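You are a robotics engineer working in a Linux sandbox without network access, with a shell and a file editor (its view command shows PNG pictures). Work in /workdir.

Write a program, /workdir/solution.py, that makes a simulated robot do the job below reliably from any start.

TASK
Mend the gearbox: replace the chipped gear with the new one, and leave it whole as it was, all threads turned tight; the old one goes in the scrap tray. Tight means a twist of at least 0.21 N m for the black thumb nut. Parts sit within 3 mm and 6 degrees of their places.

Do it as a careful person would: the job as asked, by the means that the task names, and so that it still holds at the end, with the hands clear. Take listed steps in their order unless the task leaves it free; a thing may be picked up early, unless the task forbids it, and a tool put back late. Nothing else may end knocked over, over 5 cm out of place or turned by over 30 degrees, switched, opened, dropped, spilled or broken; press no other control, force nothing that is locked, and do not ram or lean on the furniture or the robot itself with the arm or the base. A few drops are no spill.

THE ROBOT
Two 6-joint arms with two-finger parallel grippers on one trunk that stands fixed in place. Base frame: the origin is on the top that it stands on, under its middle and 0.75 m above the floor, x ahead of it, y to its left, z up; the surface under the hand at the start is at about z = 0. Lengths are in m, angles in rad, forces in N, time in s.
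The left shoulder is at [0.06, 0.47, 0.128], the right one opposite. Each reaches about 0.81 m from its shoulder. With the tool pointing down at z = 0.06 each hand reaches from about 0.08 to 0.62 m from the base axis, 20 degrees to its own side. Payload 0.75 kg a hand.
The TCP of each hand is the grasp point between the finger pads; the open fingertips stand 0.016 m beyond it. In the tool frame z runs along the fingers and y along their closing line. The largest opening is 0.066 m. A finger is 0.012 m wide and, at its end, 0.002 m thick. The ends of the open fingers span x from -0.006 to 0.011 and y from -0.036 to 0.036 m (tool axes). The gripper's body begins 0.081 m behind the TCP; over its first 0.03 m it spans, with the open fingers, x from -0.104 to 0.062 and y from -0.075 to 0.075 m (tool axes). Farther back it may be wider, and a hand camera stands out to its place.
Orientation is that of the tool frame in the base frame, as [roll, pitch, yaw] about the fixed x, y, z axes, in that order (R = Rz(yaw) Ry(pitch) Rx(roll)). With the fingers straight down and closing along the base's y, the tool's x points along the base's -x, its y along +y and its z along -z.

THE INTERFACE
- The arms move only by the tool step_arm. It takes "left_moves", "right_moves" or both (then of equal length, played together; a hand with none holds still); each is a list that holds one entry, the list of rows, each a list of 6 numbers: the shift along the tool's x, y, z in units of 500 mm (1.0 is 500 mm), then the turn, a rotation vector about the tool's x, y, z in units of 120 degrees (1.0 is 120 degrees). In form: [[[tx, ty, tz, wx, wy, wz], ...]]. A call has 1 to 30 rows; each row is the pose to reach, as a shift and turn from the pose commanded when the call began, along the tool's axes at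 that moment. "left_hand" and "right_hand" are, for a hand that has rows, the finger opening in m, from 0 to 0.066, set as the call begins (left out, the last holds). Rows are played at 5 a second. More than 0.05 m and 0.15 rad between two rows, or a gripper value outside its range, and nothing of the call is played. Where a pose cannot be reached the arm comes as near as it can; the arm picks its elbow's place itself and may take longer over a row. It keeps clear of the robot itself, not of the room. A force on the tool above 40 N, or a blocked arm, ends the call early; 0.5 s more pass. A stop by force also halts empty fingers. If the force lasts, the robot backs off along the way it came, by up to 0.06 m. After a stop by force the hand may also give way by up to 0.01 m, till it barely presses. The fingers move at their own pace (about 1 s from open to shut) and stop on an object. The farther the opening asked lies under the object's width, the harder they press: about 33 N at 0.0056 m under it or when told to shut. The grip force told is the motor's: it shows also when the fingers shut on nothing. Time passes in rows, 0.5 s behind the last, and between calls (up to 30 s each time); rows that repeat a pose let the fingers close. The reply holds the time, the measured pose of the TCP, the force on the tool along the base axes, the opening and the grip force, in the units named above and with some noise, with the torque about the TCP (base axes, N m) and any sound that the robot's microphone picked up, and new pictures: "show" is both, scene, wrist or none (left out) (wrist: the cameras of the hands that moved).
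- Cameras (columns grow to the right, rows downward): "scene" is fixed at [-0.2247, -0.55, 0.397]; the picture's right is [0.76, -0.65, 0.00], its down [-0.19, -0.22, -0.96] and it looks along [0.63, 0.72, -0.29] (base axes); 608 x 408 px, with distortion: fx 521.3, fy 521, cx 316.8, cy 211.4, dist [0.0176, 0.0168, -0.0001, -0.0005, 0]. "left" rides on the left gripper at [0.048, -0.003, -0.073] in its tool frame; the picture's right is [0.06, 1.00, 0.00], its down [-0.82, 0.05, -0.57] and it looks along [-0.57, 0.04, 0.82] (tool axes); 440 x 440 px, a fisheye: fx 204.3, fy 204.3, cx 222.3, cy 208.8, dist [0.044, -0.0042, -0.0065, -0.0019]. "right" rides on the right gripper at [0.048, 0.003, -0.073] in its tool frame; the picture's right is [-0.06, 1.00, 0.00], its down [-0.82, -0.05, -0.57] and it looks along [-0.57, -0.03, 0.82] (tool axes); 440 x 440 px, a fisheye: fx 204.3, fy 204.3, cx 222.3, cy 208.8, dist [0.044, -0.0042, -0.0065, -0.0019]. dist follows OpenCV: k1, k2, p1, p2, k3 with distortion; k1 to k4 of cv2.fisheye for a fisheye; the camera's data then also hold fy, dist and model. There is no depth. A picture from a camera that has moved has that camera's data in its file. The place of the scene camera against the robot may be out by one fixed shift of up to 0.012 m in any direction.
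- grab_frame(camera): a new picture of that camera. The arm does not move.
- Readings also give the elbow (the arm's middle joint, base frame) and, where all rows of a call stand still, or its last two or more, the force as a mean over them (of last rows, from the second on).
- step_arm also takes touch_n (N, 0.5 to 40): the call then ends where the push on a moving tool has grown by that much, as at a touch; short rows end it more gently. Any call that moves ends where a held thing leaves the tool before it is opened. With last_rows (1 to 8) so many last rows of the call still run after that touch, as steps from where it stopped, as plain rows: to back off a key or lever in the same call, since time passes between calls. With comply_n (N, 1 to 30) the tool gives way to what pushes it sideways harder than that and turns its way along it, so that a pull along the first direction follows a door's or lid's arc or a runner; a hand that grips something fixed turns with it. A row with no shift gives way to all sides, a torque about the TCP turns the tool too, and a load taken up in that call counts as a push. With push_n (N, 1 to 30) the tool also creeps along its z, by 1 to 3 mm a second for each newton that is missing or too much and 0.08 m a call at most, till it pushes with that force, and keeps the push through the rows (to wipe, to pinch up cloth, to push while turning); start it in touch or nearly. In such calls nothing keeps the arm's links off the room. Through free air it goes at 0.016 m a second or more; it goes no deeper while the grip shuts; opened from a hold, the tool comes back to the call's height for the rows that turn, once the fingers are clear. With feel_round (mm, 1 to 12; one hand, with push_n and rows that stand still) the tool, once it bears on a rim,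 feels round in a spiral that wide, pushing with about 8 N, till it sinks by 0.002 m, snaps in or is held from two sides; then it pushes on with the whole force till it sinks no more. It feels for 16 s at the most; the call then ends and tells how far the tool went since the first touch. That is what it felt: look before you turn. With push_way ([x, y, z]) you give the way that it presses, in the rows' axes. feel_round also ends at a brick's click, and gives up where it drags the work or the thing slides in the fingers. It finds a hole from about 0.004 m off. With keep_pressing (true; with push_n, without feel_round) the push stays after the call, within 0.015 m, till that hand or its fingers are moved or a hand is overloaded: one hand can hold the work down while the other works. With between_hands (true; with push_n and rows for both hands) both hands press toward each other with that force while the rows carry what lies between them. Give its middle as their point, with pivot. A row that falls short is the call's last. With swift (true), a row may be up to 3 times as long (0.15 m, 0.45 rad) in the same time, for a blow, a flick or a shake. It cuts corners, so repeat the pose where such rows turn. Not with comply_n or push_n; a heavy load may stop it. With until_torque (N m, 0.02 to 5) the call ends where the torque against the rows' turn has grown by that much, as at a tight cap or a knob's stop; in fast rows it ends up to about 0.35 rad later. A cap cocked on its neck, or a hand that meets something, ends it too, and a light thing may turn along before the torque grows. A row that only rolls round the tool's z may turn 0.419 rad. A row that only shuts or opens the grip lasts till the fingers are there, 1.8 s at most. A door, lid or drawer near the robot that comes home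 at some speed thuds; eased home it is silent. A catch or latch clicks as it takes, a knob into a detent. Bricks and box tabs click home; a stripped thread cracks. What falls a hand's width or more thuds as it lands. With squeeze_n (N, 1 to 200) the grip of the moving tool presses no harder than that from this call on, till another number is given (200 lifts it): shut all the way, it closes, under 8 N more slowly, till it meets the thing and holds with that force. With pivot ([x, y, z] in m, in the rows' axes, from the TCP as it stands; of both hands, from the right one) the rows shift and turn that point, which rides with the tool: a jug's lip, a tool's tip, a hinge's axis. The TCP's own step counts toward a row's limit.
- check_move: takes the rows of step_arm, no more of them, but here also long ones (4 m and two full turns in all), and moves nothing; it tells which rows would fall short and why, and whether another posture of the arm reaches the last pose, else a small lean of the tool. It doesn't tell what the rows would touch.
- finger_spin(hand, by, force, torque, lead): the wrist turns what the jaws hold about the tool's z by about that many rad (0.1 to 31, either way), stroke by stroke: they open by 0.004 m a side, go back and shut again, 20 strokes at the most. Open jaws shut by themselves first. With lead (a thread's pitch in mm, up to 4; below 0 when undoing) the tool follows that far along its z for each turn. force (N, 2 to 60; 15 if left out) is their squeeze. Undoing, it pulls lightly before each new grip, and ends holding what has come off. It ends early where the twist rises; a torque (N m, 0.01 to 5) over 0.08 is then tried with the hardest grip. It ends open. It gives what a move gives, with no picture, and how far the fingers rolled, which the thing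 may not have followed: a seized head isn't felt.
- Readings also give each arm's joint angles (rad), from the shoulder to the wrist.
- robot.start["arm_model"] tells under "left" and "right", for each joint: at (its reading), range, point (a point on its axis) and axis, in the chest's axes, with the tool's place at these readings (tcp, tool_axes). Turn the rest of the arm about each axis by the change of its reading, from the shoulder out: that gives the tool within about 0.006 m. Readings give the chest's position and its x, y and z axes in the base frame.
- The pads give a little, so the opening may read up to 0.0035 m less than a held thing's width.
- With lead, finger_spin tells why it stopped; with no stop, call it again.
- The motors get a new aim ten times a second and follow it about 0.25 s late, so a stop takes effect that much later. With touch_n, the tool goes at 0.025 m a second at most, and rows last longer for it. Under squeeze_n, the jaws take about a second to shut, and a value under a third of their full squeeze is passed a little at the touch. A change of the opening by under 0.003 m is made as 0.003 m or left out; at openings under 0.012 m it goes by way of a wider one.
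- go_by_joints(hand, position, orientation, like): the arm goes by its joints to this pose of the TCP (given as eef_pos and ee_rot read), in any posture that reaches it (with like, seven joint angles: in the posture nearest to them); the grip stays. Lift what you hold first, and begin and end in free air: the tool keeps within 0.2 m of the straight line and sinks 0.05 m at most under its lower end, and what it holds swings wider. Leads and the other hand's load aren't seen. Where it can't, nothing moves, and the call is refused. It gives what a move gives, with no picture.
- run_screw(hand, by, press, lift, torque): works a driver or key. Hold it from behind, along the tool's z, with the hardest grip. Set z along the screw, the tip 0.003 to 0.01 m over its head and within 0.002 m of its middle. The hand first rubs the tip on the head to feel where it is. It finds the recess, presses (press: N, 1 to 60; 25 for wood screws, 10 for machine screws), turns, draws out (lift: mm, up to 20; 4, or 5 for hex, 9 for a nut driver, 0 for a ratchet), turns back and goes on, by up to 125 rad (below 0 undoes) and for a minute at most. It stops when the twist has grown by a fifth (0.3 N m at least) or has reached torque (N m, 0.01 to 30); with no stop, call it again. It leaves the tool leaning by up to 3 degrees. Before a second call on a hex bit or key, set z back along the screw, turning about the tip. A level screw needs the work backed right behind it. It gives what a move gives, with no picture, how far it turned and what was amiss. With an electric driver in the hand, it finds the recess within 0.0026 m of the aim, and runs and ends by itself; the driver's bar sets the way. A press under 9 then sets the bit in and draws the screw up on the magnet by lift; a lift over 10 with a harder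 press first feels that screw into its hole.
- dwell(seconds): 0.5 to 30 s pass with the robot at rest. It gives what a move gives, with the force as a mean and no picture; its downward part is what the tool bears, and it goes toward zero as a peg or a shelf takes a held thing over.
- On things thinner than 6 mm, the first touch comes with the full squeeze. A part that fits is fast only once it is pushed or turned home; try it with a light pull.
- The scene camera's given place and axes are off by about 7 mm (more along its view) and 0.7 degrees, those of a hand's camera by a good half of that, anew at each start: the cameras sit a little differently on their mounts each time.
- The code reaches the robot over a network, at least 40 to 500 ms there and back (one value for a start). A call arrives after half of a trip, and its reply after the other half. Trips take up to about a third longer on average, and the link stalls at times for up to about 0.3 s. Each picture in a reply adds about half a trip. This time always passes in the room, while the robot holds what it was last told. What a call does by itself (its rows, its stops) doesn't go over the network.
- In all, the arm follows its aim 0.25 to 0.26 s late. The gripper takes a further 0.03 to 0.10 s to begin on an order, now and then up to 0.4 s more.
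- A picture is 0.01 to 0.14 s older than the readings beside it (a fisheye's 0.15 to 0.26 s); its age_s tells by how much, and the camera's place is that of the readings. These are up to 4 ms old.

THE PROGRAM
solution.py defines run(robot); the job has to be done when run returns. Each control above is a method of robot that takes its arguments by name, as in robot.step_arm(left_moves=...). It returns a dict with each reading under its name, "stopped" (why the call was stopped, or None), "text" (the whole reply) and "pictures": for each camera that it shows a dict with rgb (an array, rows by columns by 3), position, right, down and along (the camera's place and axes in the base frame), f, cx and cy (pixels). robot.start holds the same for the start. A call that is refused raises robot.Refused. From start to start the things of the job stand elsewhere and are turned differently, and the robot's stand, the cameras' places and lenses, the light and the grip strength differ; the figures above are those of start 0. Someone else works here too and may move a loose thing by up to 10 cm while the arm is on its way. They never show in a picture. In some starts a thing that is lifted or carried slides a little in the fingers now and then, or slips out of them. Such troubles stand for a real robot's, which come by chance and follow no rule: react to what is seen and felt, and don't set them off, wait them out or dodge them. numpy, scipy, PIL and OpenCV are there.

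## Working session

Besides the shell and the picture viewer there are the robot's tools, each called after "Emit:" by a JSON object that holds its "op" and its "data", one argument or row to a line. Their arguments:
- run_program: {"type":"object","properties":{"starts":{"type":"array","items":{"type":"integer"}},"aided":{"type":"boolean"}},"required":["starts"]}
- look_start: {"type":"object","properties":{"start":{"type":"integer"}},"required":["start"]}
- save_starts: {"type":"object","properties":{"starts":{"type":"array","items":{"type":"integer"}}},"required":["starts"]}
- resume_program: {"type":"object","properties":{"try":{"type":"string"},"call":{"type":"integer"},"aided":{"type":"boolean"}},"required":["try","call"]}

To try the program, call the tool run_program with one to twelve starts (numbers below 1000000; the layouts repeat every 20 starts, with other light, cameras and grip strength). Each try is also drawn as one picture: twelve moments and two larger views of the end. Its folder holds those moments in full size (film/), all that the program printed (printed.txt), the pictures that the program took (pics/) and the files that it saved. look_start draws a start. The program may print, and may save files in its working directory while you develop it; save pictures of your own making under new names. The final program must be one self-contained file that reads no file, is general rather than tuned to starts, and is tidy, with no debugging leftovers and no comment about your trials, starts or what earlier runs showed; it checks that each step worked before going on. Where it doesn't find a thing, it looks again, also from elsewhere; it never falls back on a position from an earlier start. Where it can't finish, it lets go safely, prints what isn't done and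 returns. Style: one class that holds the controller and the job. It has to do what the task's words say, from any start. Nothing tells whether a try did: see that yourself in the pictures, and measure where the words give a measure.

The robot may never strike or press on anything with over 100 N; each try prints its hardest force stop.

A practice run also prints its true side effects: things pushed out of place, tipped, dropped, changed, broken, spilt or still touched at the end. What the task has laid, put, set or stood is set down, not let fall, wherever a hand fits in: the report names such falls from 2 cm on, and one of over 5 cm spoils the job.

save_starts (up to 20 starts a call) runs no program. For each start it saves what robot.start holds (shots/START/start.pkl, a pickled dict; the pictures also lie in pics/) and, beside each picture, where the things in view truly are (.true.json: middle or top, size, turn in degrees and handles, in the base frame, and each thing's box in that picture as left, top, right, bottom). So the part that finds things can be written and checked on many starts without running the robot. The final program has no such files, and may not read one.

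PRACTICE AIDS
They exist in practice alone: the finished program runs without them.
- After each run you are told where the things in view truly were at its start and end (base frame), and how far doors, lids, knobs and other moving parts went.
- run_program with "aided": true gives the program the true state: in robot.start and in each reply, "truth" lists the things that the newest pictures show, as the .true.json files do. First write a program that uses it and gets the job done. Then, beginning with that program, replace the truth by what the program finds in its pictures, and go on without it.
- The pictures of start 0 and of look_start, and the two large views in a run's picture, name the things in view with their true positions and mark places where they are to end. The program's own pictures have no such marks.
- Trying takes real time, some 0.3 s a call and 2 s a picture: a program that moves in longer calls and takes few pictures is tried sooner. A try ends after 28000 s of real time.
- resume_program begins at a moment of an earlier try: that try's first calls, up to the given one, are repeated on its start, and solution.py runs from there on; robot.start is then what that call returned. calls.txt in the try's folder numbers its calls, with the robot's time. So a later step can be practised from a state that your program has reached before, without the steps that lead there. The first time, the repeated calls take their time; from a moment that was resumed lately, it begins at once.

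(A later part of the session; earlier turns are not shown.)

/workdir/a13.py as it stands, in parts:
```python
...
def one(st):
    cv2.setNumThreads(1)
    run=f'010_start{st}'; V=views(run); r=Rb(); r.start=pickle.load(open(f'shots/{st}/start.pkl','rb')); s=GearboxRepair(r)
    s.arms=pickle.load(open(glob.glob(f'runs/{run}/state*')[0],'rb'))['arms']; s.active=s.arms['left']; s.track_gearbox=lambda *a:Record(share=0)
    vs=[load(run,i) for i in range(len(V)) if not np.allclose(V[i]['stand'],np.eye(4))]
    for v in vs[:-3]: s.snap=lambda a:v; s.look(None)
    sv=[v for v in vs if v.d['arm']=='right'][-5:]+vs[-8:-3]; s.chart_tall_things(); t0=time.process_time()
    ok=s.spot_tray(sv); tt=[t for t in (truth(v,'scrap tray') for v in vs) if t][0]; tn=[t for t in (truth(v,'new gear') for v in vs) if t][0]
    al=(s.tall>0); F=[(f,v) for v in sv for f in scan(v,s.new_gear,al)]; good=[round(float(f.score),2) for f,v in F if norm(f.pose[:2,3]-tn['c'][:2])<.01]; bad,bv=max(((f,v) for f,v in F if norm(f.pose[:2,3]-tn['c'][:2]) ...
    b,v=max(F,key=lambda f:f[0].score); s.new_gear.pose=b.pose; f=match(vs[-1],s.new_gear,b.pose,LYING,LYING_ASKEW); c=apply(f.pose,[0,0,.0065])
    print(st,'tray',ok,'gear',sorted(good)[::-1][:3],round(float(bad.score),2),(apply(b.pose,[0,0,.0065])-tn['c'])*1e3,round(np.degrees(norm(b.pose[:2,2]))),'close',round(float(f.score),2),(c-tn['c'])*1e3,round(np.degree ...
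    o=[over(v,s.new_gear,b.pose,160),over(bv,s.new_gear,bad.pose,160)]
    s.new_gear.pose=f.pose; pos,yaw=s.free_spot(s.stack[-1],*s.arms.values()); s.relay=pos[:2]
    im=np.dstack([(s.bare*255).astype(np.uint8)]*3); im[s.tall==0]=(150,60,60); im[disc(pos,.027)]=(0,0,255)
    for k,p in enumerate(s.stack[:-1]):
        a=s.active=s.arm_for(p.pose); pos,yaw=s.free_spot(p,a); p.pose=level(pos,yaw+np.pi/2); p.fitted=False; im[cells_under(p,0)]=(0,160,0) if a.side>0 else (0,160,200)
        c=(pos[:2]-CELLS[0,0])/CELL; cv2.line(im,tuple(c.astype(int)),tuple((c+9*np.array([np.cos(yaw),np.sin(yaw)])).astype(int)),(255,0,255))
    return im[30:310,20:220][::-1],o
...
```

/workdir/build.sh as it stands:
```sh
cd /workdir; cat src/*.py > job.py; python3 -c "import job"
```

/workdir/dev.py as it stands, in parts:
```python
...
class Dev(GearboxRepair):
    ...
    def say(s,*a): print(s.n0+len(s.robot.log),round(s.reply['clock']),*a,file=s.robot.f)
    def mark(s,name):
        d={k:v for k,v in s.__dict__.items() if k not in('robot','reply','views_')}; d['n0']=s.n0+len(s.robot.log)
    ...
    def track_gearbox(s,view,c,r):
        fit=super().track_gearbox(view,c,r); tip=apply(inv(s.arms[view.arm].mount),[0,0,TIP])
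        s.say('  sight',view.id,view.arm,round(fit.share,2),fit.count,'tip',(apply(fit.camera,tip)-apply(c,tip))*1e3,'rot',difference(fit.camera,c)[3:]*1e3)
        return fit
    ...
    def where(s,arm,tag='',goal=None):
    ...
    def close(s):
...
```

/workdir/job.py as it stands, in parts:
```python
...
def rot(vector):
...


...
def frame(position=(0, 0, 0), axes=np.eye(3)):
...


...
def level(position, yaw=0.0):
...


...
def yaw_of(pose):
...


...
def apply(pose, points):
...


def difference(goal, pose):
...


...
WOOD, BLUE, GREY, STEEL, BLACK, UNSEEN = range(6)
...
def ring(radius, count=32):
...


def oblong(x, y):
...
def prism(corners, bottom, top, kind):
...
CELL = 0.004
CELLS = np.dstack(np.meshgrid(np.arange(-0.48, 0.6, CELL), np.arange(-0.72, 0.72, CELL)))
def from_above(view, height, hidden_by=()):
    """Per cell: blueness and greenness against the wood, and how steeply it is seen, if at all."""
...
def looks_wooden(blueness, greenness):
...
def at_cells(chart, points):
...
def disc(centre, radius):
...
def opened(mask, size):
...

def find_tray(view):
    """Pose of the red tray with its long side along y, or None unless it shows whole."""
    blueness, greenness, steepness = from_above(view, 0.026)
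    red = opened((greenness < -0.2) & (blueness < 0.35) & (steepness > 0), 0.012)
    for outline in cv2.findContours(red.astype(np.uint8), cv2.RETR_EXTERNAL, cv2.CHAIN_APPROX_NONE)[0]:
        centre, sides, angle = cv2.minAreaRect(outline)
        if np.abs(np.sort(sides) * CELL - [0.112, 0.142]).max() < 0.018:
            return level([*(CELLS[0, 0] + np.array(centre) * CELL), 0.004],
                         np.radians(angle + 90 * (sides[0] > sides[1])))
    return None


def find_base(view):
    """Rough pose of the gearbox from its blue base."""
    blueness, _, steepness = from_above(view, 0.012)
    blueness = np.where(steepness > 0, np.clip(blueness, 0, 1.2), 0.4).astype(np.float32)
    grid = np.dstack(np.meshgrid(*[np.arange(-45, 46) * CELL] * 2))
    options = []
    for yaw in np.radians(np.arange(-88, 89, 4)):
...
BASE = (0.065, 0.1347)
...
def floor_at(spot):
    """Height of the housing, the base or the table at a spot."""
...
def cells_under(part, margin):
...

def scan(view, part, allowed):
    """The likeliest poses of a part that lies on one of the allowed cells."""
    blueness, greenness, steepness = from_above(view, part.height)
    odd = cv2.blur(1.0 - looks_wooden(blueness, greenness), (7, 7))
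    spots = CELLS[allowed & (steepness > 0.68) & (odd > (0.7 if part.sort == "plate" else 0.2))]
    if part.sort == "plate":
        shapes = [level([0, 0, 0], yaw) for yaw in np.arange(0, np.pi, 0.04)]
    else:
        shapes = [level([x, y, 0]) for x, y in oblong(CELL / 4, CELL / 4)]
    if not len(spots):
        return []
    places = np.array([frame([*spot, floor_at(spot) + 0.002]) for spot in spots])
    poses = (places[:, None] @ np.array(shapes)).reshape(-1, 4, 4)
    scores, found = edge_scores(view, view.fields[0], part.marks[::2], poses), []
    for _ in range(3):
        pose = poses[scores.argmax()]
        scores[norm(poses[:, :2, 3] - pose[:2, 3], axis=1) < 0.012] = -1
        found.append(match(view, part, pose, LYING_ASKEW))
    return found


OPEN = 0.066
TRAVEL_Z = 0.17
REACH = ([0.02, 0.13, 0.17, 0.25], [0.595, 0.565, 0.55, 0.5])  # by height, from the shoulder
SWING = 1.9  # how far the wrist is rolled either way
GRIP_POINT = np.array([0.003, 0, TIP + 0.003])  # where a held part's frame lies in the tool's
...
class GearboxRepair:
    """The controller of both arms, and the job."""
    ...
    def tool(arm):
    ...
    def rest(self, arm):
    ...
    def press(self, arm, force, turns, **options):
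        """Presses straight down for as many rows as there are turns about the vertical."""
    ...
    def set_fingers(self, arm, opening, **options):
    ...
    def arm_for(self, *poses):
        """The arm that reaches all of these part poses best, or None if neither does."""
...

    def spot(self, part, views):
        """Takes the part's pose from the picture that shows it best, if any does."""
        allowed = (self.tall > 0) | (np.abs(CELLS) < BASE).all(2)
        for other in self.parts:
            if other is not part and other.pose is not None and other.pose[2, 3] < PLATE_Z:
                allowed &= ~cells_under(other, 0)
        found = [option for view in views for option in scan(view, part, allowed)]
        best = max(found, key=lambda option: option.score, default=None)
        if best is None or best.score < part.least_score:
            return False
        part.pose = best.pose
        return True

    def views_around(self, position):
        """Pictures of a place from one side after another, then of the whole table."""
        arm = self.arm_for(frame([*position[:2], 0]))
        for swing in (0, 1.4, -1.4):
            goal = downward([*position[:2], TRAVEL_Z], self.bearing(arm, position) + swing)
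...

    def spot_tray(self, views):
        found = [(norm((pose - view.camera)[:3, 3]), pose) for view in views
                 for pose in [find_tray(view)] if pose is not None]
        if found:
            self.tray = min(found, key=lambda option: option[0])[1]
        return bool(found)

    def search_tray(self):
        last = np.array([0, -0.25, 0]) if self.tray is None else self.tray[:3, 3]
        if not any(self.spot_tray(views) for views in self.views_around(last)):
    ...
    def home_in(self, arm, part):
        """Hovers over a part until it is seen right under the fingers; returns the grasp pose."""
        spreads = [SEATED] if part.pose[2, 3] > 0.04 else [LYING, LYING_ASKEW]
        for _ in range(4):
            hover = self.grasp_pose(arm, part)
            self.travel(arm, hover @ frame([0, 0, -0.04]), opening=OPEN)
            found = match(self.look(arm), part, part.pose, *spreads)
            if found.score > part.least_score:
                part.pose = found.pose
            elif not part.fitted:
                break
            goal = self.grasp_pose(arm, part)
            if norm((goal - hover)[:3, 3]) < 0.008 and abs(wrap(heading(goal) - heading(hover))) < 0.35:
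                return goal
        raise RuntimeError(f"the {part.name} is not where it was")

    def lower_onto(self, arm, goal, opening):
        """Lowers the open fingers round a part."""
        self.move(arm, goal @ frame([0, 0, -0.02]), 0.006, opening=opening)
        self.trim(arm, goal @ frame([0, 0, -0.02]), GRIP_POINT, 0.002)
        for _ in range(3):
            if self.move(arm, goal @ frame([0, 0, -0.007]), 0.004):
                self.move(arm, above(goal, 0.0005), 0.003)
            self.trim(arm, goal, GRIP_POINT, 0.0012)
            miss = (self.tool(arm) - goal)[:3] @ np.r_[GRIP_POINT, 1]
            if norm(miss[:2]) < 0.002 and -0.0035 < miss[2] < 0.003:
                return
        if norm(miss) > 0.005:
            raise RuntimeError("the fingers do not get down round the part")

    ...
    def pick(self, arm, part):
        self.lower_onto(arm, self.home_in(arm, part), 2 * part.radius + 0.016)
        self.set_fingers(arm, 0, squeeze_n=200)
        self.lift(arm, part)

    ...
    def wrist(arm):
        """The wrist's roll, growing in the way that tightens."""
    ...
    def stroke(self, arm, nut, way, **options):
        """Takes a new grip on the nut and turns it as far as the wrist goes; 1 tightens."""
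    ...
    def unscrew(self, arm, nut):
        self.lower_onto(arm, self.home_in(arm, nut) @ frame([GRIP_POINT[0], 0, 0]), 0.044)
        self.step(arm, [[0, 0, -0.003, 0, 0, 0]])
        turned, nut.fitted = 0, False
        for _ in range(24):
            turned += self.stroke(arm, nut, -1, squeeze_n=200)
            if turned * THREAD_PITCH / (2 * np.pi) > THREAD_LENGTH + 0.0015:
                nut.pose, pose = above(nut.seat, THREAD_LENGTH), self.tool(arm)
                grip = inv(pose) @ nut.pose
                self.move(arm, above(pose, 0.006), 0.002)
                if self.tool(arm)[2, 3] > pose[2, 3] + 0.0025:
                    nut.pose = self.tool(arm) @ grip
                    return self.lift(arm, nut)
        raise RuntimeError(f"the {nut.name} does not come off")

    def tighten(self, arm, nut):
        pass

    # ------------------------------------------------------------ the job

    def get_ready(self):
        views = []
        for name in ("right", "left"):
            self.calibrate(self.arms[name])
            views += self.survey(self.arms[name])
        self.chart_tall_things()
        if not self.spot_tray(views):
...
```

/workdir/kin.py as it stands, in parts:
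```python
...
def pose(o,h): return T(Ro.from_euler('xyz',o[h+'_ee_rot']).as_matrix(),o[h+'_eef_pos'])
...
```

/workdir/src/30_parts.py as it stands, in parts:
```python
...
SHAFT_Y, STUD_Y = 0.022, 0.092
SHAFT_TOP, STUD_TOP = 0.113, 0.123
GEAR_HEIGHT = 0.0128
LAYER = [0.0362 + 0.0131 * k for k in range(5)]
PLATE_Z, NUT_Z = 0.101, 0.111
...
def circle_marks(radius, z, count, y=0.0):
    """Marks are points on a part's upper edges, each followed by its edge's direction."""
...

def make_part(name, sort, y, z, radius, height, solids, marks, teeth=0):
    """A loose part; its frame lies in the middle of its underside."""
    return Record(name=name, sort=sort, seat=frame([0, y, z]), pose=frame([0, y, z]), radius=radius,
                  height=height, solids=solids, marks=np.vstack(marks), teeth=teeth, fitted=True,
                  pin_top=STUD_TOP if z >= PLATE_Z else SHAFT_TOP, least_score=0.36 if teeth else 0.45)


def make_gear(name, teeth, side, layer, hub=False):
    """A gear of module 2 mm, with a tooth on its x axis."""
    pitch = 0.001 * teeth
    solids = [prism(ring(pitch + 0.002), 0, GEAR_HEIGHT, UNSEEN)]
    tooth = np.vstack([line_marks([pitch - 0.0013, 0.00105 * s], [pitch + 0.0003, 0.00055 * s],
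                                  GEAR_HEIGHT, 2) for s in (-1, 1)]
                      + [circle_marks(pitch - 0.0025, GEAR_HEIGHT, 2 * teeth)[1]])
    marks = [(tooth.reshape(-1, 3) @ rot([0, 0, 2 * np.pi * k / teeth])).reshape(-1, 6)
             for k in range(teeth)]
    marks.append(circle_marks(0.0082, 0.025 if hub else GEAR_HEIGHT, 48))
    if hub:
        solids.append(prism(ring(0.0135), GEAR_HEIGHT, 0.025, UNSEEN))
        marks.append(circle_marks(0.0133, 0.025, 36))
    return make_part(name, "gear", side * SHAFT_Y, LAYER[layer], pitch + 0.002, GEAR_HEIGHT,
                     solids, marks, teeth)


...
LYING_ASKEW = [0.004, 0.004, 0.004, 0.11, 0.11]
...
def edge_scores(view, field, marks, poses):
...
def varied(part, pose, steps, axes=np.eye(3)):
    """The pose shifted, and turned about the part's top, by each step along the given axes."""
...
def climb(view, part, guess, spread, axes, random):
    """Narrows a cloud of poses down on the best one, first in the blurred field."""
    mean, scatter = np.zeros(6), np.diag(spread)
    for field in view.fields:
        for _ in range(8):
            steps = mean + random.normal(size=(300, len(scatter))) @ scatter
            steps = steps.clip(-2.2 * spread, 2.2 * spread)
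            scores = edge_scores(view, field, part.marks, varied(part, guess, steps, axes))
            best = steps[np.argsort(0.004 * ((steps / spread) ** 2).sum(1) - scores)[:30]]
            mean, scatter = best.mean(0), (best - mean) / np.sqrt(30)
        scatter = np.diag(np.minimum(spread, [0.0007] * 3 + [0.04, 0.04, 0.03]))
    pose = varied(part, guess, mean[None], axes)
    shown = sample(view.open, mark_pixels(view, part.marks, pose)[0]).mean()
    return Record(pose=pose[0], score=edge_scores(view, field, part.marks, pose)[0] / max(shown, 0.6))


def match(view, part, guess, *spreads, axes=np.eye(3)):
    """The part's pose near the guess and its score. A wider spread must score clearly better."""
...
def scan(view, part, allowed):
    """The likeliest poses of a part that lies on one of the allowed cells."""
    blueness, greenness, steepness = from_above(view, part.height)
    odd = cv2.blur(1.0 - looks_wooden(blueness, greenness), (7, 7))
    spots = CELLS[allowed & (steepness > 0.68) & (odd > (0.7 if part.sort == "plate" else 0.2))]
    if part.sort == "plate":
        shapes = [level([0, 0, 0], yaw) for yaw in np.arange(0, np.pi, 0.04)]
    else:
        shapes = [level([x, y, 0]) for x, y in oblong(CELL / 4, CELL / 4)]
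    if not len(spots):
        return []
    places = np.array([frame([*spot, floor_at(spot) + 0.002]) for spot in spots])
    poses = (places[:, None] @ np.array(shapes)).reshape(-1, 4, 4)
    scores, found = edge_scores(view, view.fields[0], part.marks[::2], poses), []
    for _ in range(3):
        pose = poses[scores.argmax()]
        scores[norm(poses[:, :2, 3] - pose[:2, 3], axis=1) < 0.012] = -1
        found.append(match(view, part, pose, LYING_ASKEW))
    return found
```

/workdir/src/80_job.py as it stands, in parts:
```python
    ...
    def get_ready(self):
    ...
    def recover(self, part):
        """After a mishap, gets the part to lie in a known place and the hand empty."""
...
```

View /workdir/v/a.png

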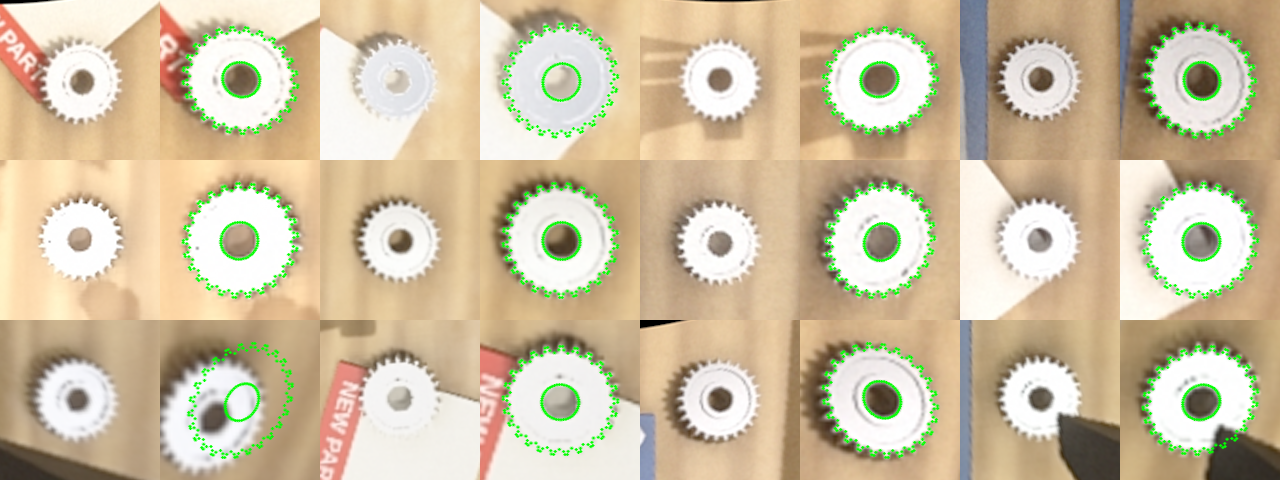

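```bash
cd /workdir; python3 - <<'E'
p='src/30_parts.py'; s=open(p).read()
s=s.replace('''def make_part(name, sort, y, z, radius, height, solids, marks, teeth=0):
    """A loose part; its frame lies in the middle of its underside."""
    return Record(name=name, sort=sort, seat=frame([0, y, z]), pose=frame([0, y, z]), radius=radius,
                  height=height, solids=solids, marks=np.vstack(marks), teeth=teeth, fitted=True,
                  pin_top=STUD_TOP if z >= PLATE_Z else SHAFT_TOP, least_score=0.36 if teeth else 0.45)
''','''def make_part(name, sort, y, z, radius, height, solids, marks):
    """A loose part; its frame lies in the middle of its underside."""
    return Record(name=name, sort=sort, seat=frame([0, y, z]), pose=frame([0, y, z]), fitted=True,
                  radius=radius, height=height, solids=solids, teeth=0, least_score=0.45,
                  marks=np.vstack(marks), far_marks=np.vstack(marks),
                  pin_top=STUD_TOP if z >= PLATE_Z else SHAFT_TOP)
''')
s=s.replace('''    marks = [(tooth.reshape(-1, 3) @ rot([0, 0, 2 * np.pi * k / teeth])).reshape(-1, 6)
             for k in range(teeth)]
    marks.append(circle_marks(0.0082, 0.025 if hub else GEAR_HEIGHT, 48))
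    if hub:
        solids.append(prism(ring(0.0135), GEAR_HEIGHT, 0.025, UNSEEN))
        marks.append(circle_marks(0.0133, 0.025, 36))
    return make_part(name, "gear", side * SHAFT_Y, LAYER[layer], pitch + 0.002, GEAR_HEIGHT,
                     solids, marks, teeth)
''','''    rim = [(tooth.reshape(-1, 3) @ rot([0, 0, 2 * np.pi * k / teeth])).reshape(-1, 6)
           for k in range(teeth)]
    middle = [circle_marks(0.0082, 0.025 if hub else GEAR_HEIGHT, 48)]
    if hub:
        solids.append(prism(ring(0.0135), GEAR_HEIGHT, 0.025, UNSEEN))
        middle.append(circle_marks(0.0133, 0.025, 36))
    gear = make_part(name, "gear", side * SHAFT_Y, LAYER[layer], pitch + 0.002, GEAR_HEIGHT,
                     solids, rim + middle)
    gear.teeth, gear.least_score = teeth, 0.36
    gear.far_marks = np.vstack([circle_marks(pitch - 0.001, GEAR_HEIGHT, 64)] + middle)
    return gear
''')
s=s.replace('''    for field in view.fields:
        for _ in range(8):''','''    far = norm((view.camera - guess)[:3, 3]) > 0.19
    for field, marks in zip(view.fields, (part.far_marks if far else part.marks, part.marks)):
        for _ in range(8):''')
s=s.replace("scores = edge_scores(view, field, part.marks, varied(","scores = edge_scores(view, field, marks, varied(")
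s=s.replace("view.fields[0], part.marks[::2], poses","view.fields[0], part.far_marks[::2], poses")
s=s.replace("""        found.append(match(view, part, pose, LYING_ASKEW))
""","""        found.append(match(view, part, pose, LYING_ASKEW))
        found[-1].coarse = edge_scores(view, view.fields[0], part.far_marks, found[-1].pose[None])[0]
""")
open(p,'w').write(s)
s=open('a13.py').read()
s=s.replace("good=[round(float(f.score),2) for","good=[(round(float(f.score),2),round(float(f.coarse),2)) for").replace("round(float(bad.score),2),","round(float(bad.score),2),round(float(bad.coarse),2),'maxcoarse %.2f maxsum %.2f'%(max(f.coarse for f,v in F if norm(f.pose[:2,3]-tn['c'][:2])>=.01),max(f.coarse+f.score for f,v in F if norm(f.pose[:2,3]-tn['c'][:2])>=.01)),").replace('Pool(4)','Pool(2)')
open('a13.py','w').write(s)
E
./build.sh; time OMP_NUM_THREADS=1 python3 a13.py
```

```text
0 tray True gear [(0.5, 0.31), (0.23, 0.36), (0.19, 0.38)] 0.22 0.2 maxcoarse 0.30 maxsum 0.44 [ 1.2 -0.4 -1.3] 8 close 0.61 [ 0.4 -0.5 -1.3] 8 10
2 tray True gear [(0.41, 0.39), (0.07, 0.38)] 0.24 0.14 maxcoarse 0.37 maxsum 0.47 [0.2 0.  0.1] 2 close 0.67 [-0.6  0.6 -0.3] 1 10
1 tray True gear [(0.33, 0.29)] 0.25 0.2 maxcoarse 0.23 maxsum 0.45 [-0.9 -1.2 -2.2] 2 close 0.59 [-1.7  0.4 -1.7] 2 10
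3 tray True gear [(0.49, 0.32), (0.26, 0.33), (0.26, 0.32)] 0.23 0.2 maxcoarse 0.31 maxsum 0.43 [0.6 0.3 0.1] 1 close 0.78 [ 0.7 -0.2  0.3] 1 10
4 tray True gear [(0.53, 0.27), (0.45, 0.33)] 0.25 0.2 maxcoarse 0.27 maxsum 0.45 [-0.2  0.3 -1. ] 0 close 0.79 [ 0.3  0.3 -0.3] 0 10
6 tray True gear [(0.44, 0.32), (0.2, 0.28), (0.18, 0.3)] 0.24 0.14 maxcoarse 0.29 maxsum 0.41 [-0.1 -2.4  0.4] 2 close 0.75 [ 1.  -1.  -0.2] 1 11
5 tray True gear [(0.43, 0.34)] 0.21 0.16 maxcoarse 0.25 maxsum 0.43 [-0.  -0.8  2. ] 1 close 0.69 [-0.1  0.3  0.4] 1 10
7 tray True gear [(0.44, 0.32), (0.18, 0.37), (0.17, 0.38)] 0.25 0.15 maxcoarse 0.25 maxsum 0.44 [ 0.8 -0.5 -1.8] 4 close 0.65 [-0.8 -0.4 -1.4] 4 10
8 tray True gear [(0.26, 0.31), (0.1, 0.44), (0.09, 0.45)] 0.22 0.13 maxcoarse 0.30 maxsum 0.45 [ 0.2 -1.  -0.5] 3 close 0.68 [-0.3 -0.1 -1. ] 3 10
15 tray False gear [(0.44, 0.35), (0.32, 0.36), (0.32, 0.35)] 0.24 0.2 maxcoarse 0.37 maxsum 0.45 [ 0.9  0.7 -1.7] 2 close 0.72 [-0.5  0.1 -0.8] 2 10
11 tray True gear [(0.43, 0.24)] 0.26 0.21 maxcoarse 0.27 maxsum 0.47 [-0.2 -0.4 -2.5] 4 close 0.61 [ 0.3  0.7 -2.5] 4 10
17 tray True gear [(0.37, 0.31), (0.09, 0.37), (0.09, 0.34)] 0.21 0.23 maxcoarse 0.35 maxsum 0.44 [0.1 1.3 1.4] 2 close 0.76 [0.9 1.1 0.9] 2 10
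real	1m22.274s
user	2m37.355s
sys	0m4.015s
```

View /workdir/v/b.png

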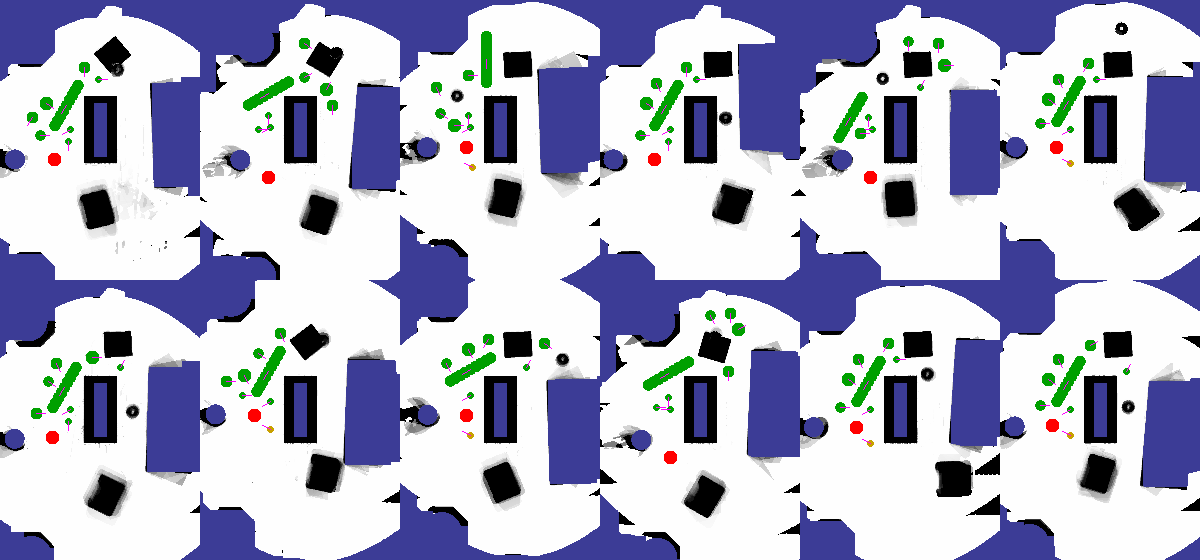

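```bash
cd /workdir; python3 - <<'E'
def sub(p,*pairs):
    s=open(p).read()
    for a,b in pairs:
        assert s.count(a)==1,(p,a,s.count(a)); s=s.replace(a,b)
    open(p,'w').write(s)
open('ed.py','w').write('''import glob
def sub(p,*pairs):
    p=(glob.glob('/workdir/src/'+p+'*') or [p])[0]; s=open(p).read()
    for a,b in pairs:
        assert s.count(a)==1,(p,a,s.count(a)); s=s.replace(a,b)
    open(p,'w').write(s)
def redef(p,name,text):
    """replace a whole def"""
    import re
    p=(glob.glob('/workdir/src/'+p+'*') or [p])[0]; L=open(p).read().split('\\n')
    i=[k for k,l in enumerate(L) if re.match(r'\\s*def '+name+r'\\(',l)]; assert len(i)==1,(name,i); i=i[0]
    ind=len(L[i])-len(L[i].lstrip()); j=i+1
    while j<len(L) and (not L[j].strip() or len(L[j])-len(L[j].lstrip())>ind): j+=1
    while not L[j-1].strip(): j-=1
    L[i:j]=text.strip('\\n').split('\\n') if text else []
    if not text: del L[i]
    open(p,'w').write('\\n'.join(L))
''')
from ed import *
redef('30','scan','''
def scan(view, part, allowed):
    """The likeliest poses of a part that lies on one of the allowed cells, seen from afar."""
    blueness, greenness, steepness = from_above(view, part.height)
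    odd = cv2.blur(1.0 - looks_wooden(blueness, greenness), (7, 7))
    spots = CELLS[allowed & (steepness > 0.68) & (odd > (0.7 if part.sort == "plate" else 0.2))]
    if part.sort == "plate":
        shapes = [level([0, 0, 0], yaw) for yaw in np.arange(0, np.pi, 0.04)]
    else:
        shapes = [level([x, y, 0]) for x, y in oblong(CELL / 4, CELL / 4)]
    if not len(spots):
        return []
    places = np.array([frame([*spot, floor_at(spot) + 0.002]) for spot in spots])
    poses = (places[:, None] @ np.array(shapes)).reshape(-1, 4, 4)
    scores, options = edge_scores(view, view.fields[0], part.far_marks[::2], poses), []
    for _ in range(3):
        pose = poses[scores.argmax()]
        scores[norm(poses[:, :2, 3] - pose[:2, 3], axis=1) < 0.012] = -1
        found = match(view, part, pose, LYING_ASKEW)
        found.score += edge_scores(view, view.fields[0], part.far_marks, found.pose[None])[0]
        options.append(found)
    return options
''')
redef('20','find_tray','''
def red_patches(view):
    """Red patches as poses with the long side along y, and by how much they miss the tray's size."""
    blueness, greenness, steepness = from_above(view, 0.026)
    red = opened((greenness < -0.2) & (blueness < 0.35) & (steepness > 0), 0.012)
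    for outline in cv2.findContours(red.astype(np.uint8), cv2.RETR_EXTERNAL, cv2.CHAIN_APPROX_NONE)[0]:
        centre, sides, angle = cv2.minAreaRect(outline)
        yaw = np.radians(angle + 90 * (sides[0] > sides[1]))
        yield Record(pose=level([*(CELLS[0, 0] + np.array(centre) * CELL), 0.004], yaw),
                     miss=np.abs(np.sort(sides) * CELL - [0.112, 0.142]).max())
''')
redef('65','spot','''
    def spot(self, part, views):
        """Looks closely at what resembles the part in the pictures; tells whether it was there."""
        allowed = (self.tall > 0) | (np.abs(CELLS) < BASE).all(2)
        for other in self.parts:
            if other is not part and other.pose is not None and other.pose[2, 3] < PLATE_Z:
                allowed &= ~cells_under(other, 0)
        last, options = part.pose, [option for view in views for option in scan(view, part, allowed)]
        for option in sorted(options, key=lambda each: -each.score)[:3]:
            if option.score > 0.5 and at_cells(allowed, option.pose[:2, 3]):
                part.pose = option.pose
                if self.home_in(self.arm_for(part.pose), part) is not None:
                    return True
                allowed &= ~disc(option.pose[:, 3], 0.01)
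        part.pose = last
        return False
''')
redef('65','spot_tray','''
    def spot_tray(self, views):
        """Takes the tray's pose from the pictures; tells whether one of them shows it whole."""
        best = min((patch for view in views for patch in red_patches(view)),
                   key=lambda patch: patch.miss, default=Record(miss=1))
        if best.miss < 0.06:
            self.tray = best.pose
        return best.miss < 0.018
''')
sub('70',('''        raise RuntimeError(f"the {part.name} is not where it was")

    def lower_onto(self, arm, goal, opening):
        """Lowers the open fingers round a part."""
''','''        return None

    def lower_onto(self, arm, part, offset=0.0):
        """Lowers the open fingers round a part."""
        goal, opening = self.home_in(arm, part), 2 * part.radius + 0.016
        if goal is None:
            raise RuntimeError(f"the {part.name} is not where it was")
        goal = goal @ frame([offset, 0, 0])
'''),
('returns the grasp pose."""','gives the grasp, or None."""'),
('"the fingers do not get down round the part"','f"the fingers do not get down round the {part.name}"'),
("self.lower_onto(arm, self.home_in(arm, part), 2 * part.radius + 0.016)","self.lower_onto(arm, part)"),
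("self.lower_onto(arm, self.home_in(arm, nut) @ frame([GRIP_POINT[0], 0, 0]), 0.044)","self.lower_onto(arm, nut, GRIP_POINT[0])"))
redef('70','tighten','''
    def tighten(self, arm, nut):
        self.press(arm, 3, np.linspace(0, SWING - self.wrist(arm), 27)[1:])
        for _ in range(14):
            arm.held = None
            turned = self.stroke(arm, nut, 1, squeeze_n=10, until_torque=0.15)
            arm.held = nut
            if turned < SWING:
                break
        arm.grip = inv(self.tool(arm)) @ nut.seat
''')
open('src/80_job.py','a').write('''
    def carry_out(self, step, part):
        for tries_left in range(5, -1, -1):
            try:
                if tries_left < 5:
                    self.recover(part)
                return step(part)
            except RuntimeError as mishap:
                if not tries_left:
                    raise
                print(f"Trying again: {mishap}.")

    def give_up(self):
        """Sets down what is held, if that can be done, and takes the hands away."""
        arm = self.active
        try:
            if arm.held:
                self.recover(arm.held)
        except RuntimeError as mishap:
            print(f"Also, {mishap}.")
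        if not arm.held:
            self.set_fingers(arm, OPEN)
            self.rest(arm)

    def mend(self):
        steps = self.steps()
        try:
            self.get_ready()
            while steps:
                self.carry_out(*steps[0])
                del steps[0]
            self.rest(self.active)
            print("The gearbox is mended.")
        except (RuntimeError, self.robot.Refused) as mishap:
            print(f"Stopped: {mishap}. Not done:",
                  ", ".join(f"{step.__name__.replace('_', ' ')} the {part.name}" for step, part in steps))
            self.give_up()


def run(robot):
    GearboxRepair(robot).mend()
''')
s=open('dev.py').read()
s+='''
    def tr(s,part,pose):
        nm='black thumb nut' if 'nut' in part.name else part.name.replace('left ','').replace('right ','')
        c=apply(pose,[0,0,.0125 if 'hub' in nm else part.height/2])
        T=[t for t in s.robot.__dict__.get('truth') or [] if t['name']==nm and 'centre' in t]
        if not T or 'g' not in s.__dict__: return ''
        t=min(T,key=lambda t:norm(np.array(t['centre'])-s.g-c))
        return f"err {(c-np.array(t['centre'])+s.g)*1e3} tilt {t['tilt']} yaw {t['yaw']}"
    def carry_out(s,step,part):
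        s.mark(f'{step.__name__} {part.name}'); return super().carry_out(step,part)
    def go(s,first=0,last=99):
        for k,(step,part) in enumerate(s.steps()):
            if first<=k<=last: s.k=k; s.carry_out(step,part)
def _wrap(name):
    def f(s,*a,**k):
        try: r=getattr(GearboxRepair,name)(s,*a,**k)
        except RuntimeError as e:
            if not hasattr(e,'told'): e.told=1; s.where(s.active,f'XXX {name}: {e}')
            raise
        if name in LOUD: s.where(s.active,name+(f'={r:.2f}' if isinstance(r,(float,bool,np.bool_)) else ''))
        return r
    f.__name__=name; setattr(Dev,name,f)
LOUD={'lower_onto','sink','stroke','press','rise'}
for _n in LOUD|{'take_off','put_on','scrap','recover'}: _wrap(_n)
_match=job.match; CUR=[]
def _m(view,part,guess,*sp,**k):
    f=_match(view,part,guess,*sp,**k)
    if CUR and (norm((view.camera-guess)[:3,3])<.2 or f.score>.3):
        s=CUR[0]; a=s.arms[view.arm]; g=inv(s.tool(a))@f.pose
        s.say('  match',view.id,part.name[:12],'%.2f'%f.score,'at',f.pose[:3,3]*1e3,'d',(f.pose-guess)[:3,3]*1e3,'tilt',np.degrees(f.pose[:2,2]),'yaw %.1f'%np.degrees(yaw_of(f.pose)),*(('grip',g[:3,3]*1e3) if a.held is part else ()),s.tr(part,f.pose))
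    return f
job.match=_m
def session(robot,body,state=None):
    s=Dev(robot,state); CUR[:]=[s]; s.start_no=int(os.getcwd().split('start')[-1].split('_')[0])
    try: body(s)
    except Exception: s.say(traceback.format_exc()); print('EXC',traceback.format_exc()[-150:])
    finally: s.mark('end'); s.close()
'''
s=s.replace("s.say('  sight',view.id,view.arm,round(fit.share,2),fit.count,'tip',(apply(fit.camera,tip)-apply(c,tip))*1e3,'rot',difference(fit.camera,c)[3:]*1e3)","s.say('  sight',view.id,view.arm,round(fit.share,2),fit.count,(apply(fit.camera,tip)-apply(c,tip))*1e3)")
open('dev.py','w').write(s)
E
./build.sh
cat > solution.py <<'E'
import sys; sys.path.insert(0,'/workdir')
from dev import *
def body(s):
    s.get_ready()
    if s.start_no==12:
        s.go(0,0); s.carry_out(s.put_on,s.stack[0])
    else: s.go(0,2); s.carry_out(s.put_on,s.stack[2])
def run(robot): session(robot,body)
E
```

```text
(no output)
```

Emit:
{"op": "run_program", "data": {
  "starts": [12,7],
  "aided": true
}}

```text
start 12: the program ran to its end; ended at 423 s after 214 calls; force stops 0; side effects: none; picture: runs/011_start12/film.png
truly, at the start (base frame, m): twenty-eight-tooth gear middle [0.24, -0.002, 0.043], turned 96.0 degrees; sixteen-tooth gear middle [0.24, 0.042, 0.043], turned -90.0 degrees; new gear middle [0.451, 0.339, 0.007], turned -136.0 degrees; nineteen-tooth gear middle [0.24, 0.042, 0.056], turned -90.0 degrees; twenty-two-tooth gear middle [0.24, -0.002, 0.069], turned 98.0 degrees; twenty-two-tooth gear middle [0.24, 0.042, 0.069], turned -90.0 degrees; nineteen-tooth gear middle [0.24, -0.002, 0.082], turned 99.0 degrees; hub gear middle [0.24, 0.042, 0.088], turned -90.0 degrees; end plate middle [0.24, 0.02, 0.106], turned -90.0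 degrees; black thumb nut middle [0.24, 0.112, 0.118], turned -90.0 degrees; black thumb nut middle [0.24, -0.072, 0.118], turned -90.0 degrees; chipped gear middle [0.24, -0.002, 0.056], turned 97.0 degrees; scrap tray top [0.201, -0.328, 0.004], turned -122.0 degrees; leaflet middle [0.521, -0.039, 0.133], turned -100.0 degrees; scrap tray middle [0.201, -0.328, 0.016], turned -122.0 degrees; packing card middle [0.31, 0.28, 0.003], turned -87.0 degrees
truly, at the end (base frame, m): twenty-eight-tooth gear middle [0.24, -0.002, 0.043], turned 96.0 degrees; sixteen-tooth gear middle [0.24, 0.042, 0.043], turned -90.0 degrees; new gear middle [0.451, 0.339, 0.007], turned -136.0 degrees; nineteen-tooth gear middle [0.24, 0.042, 0.056], turned -90.0 degrees; twenty-two-tooth gear middle [0.24, -0.002, 0.069], turned 98.0 degrees; twenty-two-tooth gear middle [0.24, 0.042, 0.069], turned -90.0 degrees; nineteen-tooth gear middle [0.24, -0.002, 0.082], turned 99.0 degrees; hub gear middle [0.24, 0.042, 0.088], turned -90.0 degrees; end plate middle [0.24, 0.02, 0.106], turned -90.0 degrees; black thumb nut middle [0.24, 0.112, 0.118], turned -19.0 degrees; black thumb nut middle [0.24, -0.072, 0.118], turned -90.0 degrees; chipped gear middle [0.24, -0.002, 0.056], turned 97.0 degrees; scrap tray top [0.201, -0.328, 0.004], turned -122.0 degrees; packing card middle [0.31, 0.28, 0.003], turned -87.0 degrees; scrap tray middle [0.201, -0.328, 0.016], turned -122.0 degrees; leaflet middle [0.521, -0.039, 0.133], turned -100.0 degrees

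start 7: the program ran to its end; ended at 499 s after 254 calls; force stops 0; side effects: none; picture: runs/011_start7/film.png
truly, at the start (base frame, m): twenty-eight-tooth gear middle [0.34, -0.002, 0.043], turned 96.0 degrees; sixteen-tooth gear middle [0.34, 0.042, 0.043], turned -90.0 degrees; new gear middle [0.425, 0.304, 0.013], turned -46.0 degrees; nineteen-tooth gear middle [0.34, 0.042, 0.056], turned -90.0 degrees; twenty-two-tooth gear middle [0.34, -0.002, 0.069], turned 98.0 degrees; twenty-two-tooth gear middle [0.34, 0.042, 0.069], turned -90.0 degrees; nineteen-tooth gear middle [0.34, -0.002, 0.082], turned 99.0 degrees; hub gear middle [0.34, 0.042, 0.088], turned -90.0 degrees; bronze collar middle [0.34, -0.002, 0.095], turned -90.0 degrees; end plate middle [0.34, 0.02, 0.106], turned -90.0 degrees; black thumb nut middle [0.34, 0.112, 0.118], turned -90.0 degrees; black thumb nut middle [0.34, -0.072, 0.118], turned -90.0 degrees; chipped gear middle [0.34, -0.002, 0.056], turned 97.0 degrees; scrap tray top [0.426, -0.235, 0.004], turned -102.0 degrees; scrap tray middle [0.426, -0.235, 0.016], turned -102.0 degrees; packing card middle [0.371, 0.291, 0.003], turned -52.0 degrees
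truly, at the end (base frame, m): twenty-eight-tooth gear middle [0.34, -0.002, 0.043], turned 96.0 degrees; sixteen-tooth gear middle [0.34, 0.042, 0.043], turned -90.0 degrees; new gear middle [0.425, 0.304, 0.013], turned -46.0 degrees; nineteen-tooth gear middle [0.34, 0.042, 0.056], turned -90.0 degrees; twenty-two-tooth gear middle [0.34, -0.002, 0.069], turned 98.0 degrees; twenty-two-tooth gear middle [0.34, 0.042, 0.069], turned -90.0 degrees; nineteen-tooth gear middle [0.34, -0.002, 0.082], turned 99.0 degrees; hub gear middle [0.34, 0.042, 0.088], turned -90.0 degrees; bronze collar middle [0.34, -0.002, 0.095], turned -90.0 degrees; end plate middle [0.34, 0.019, 0.106], turned -90.0 degrees; black thumb nut middle [0.222, 0.052, 0.008], turned 136.0 degrees; black thumb nut middle [0.222, -0.062, 0.008], turned -21.0 degrees; chipped gear middle [0.34, -0.002, 0.056], turned 97.0 degrees; scrap tray top [0.426, -0.235, 0.004], turned -102.0 degrees; leaflet middle [0.615, 0.012, 0.133], turned -92.0 degrees; scrap tray middle [0.426, -0.235, 0.016], turned -102.0 degrees
```

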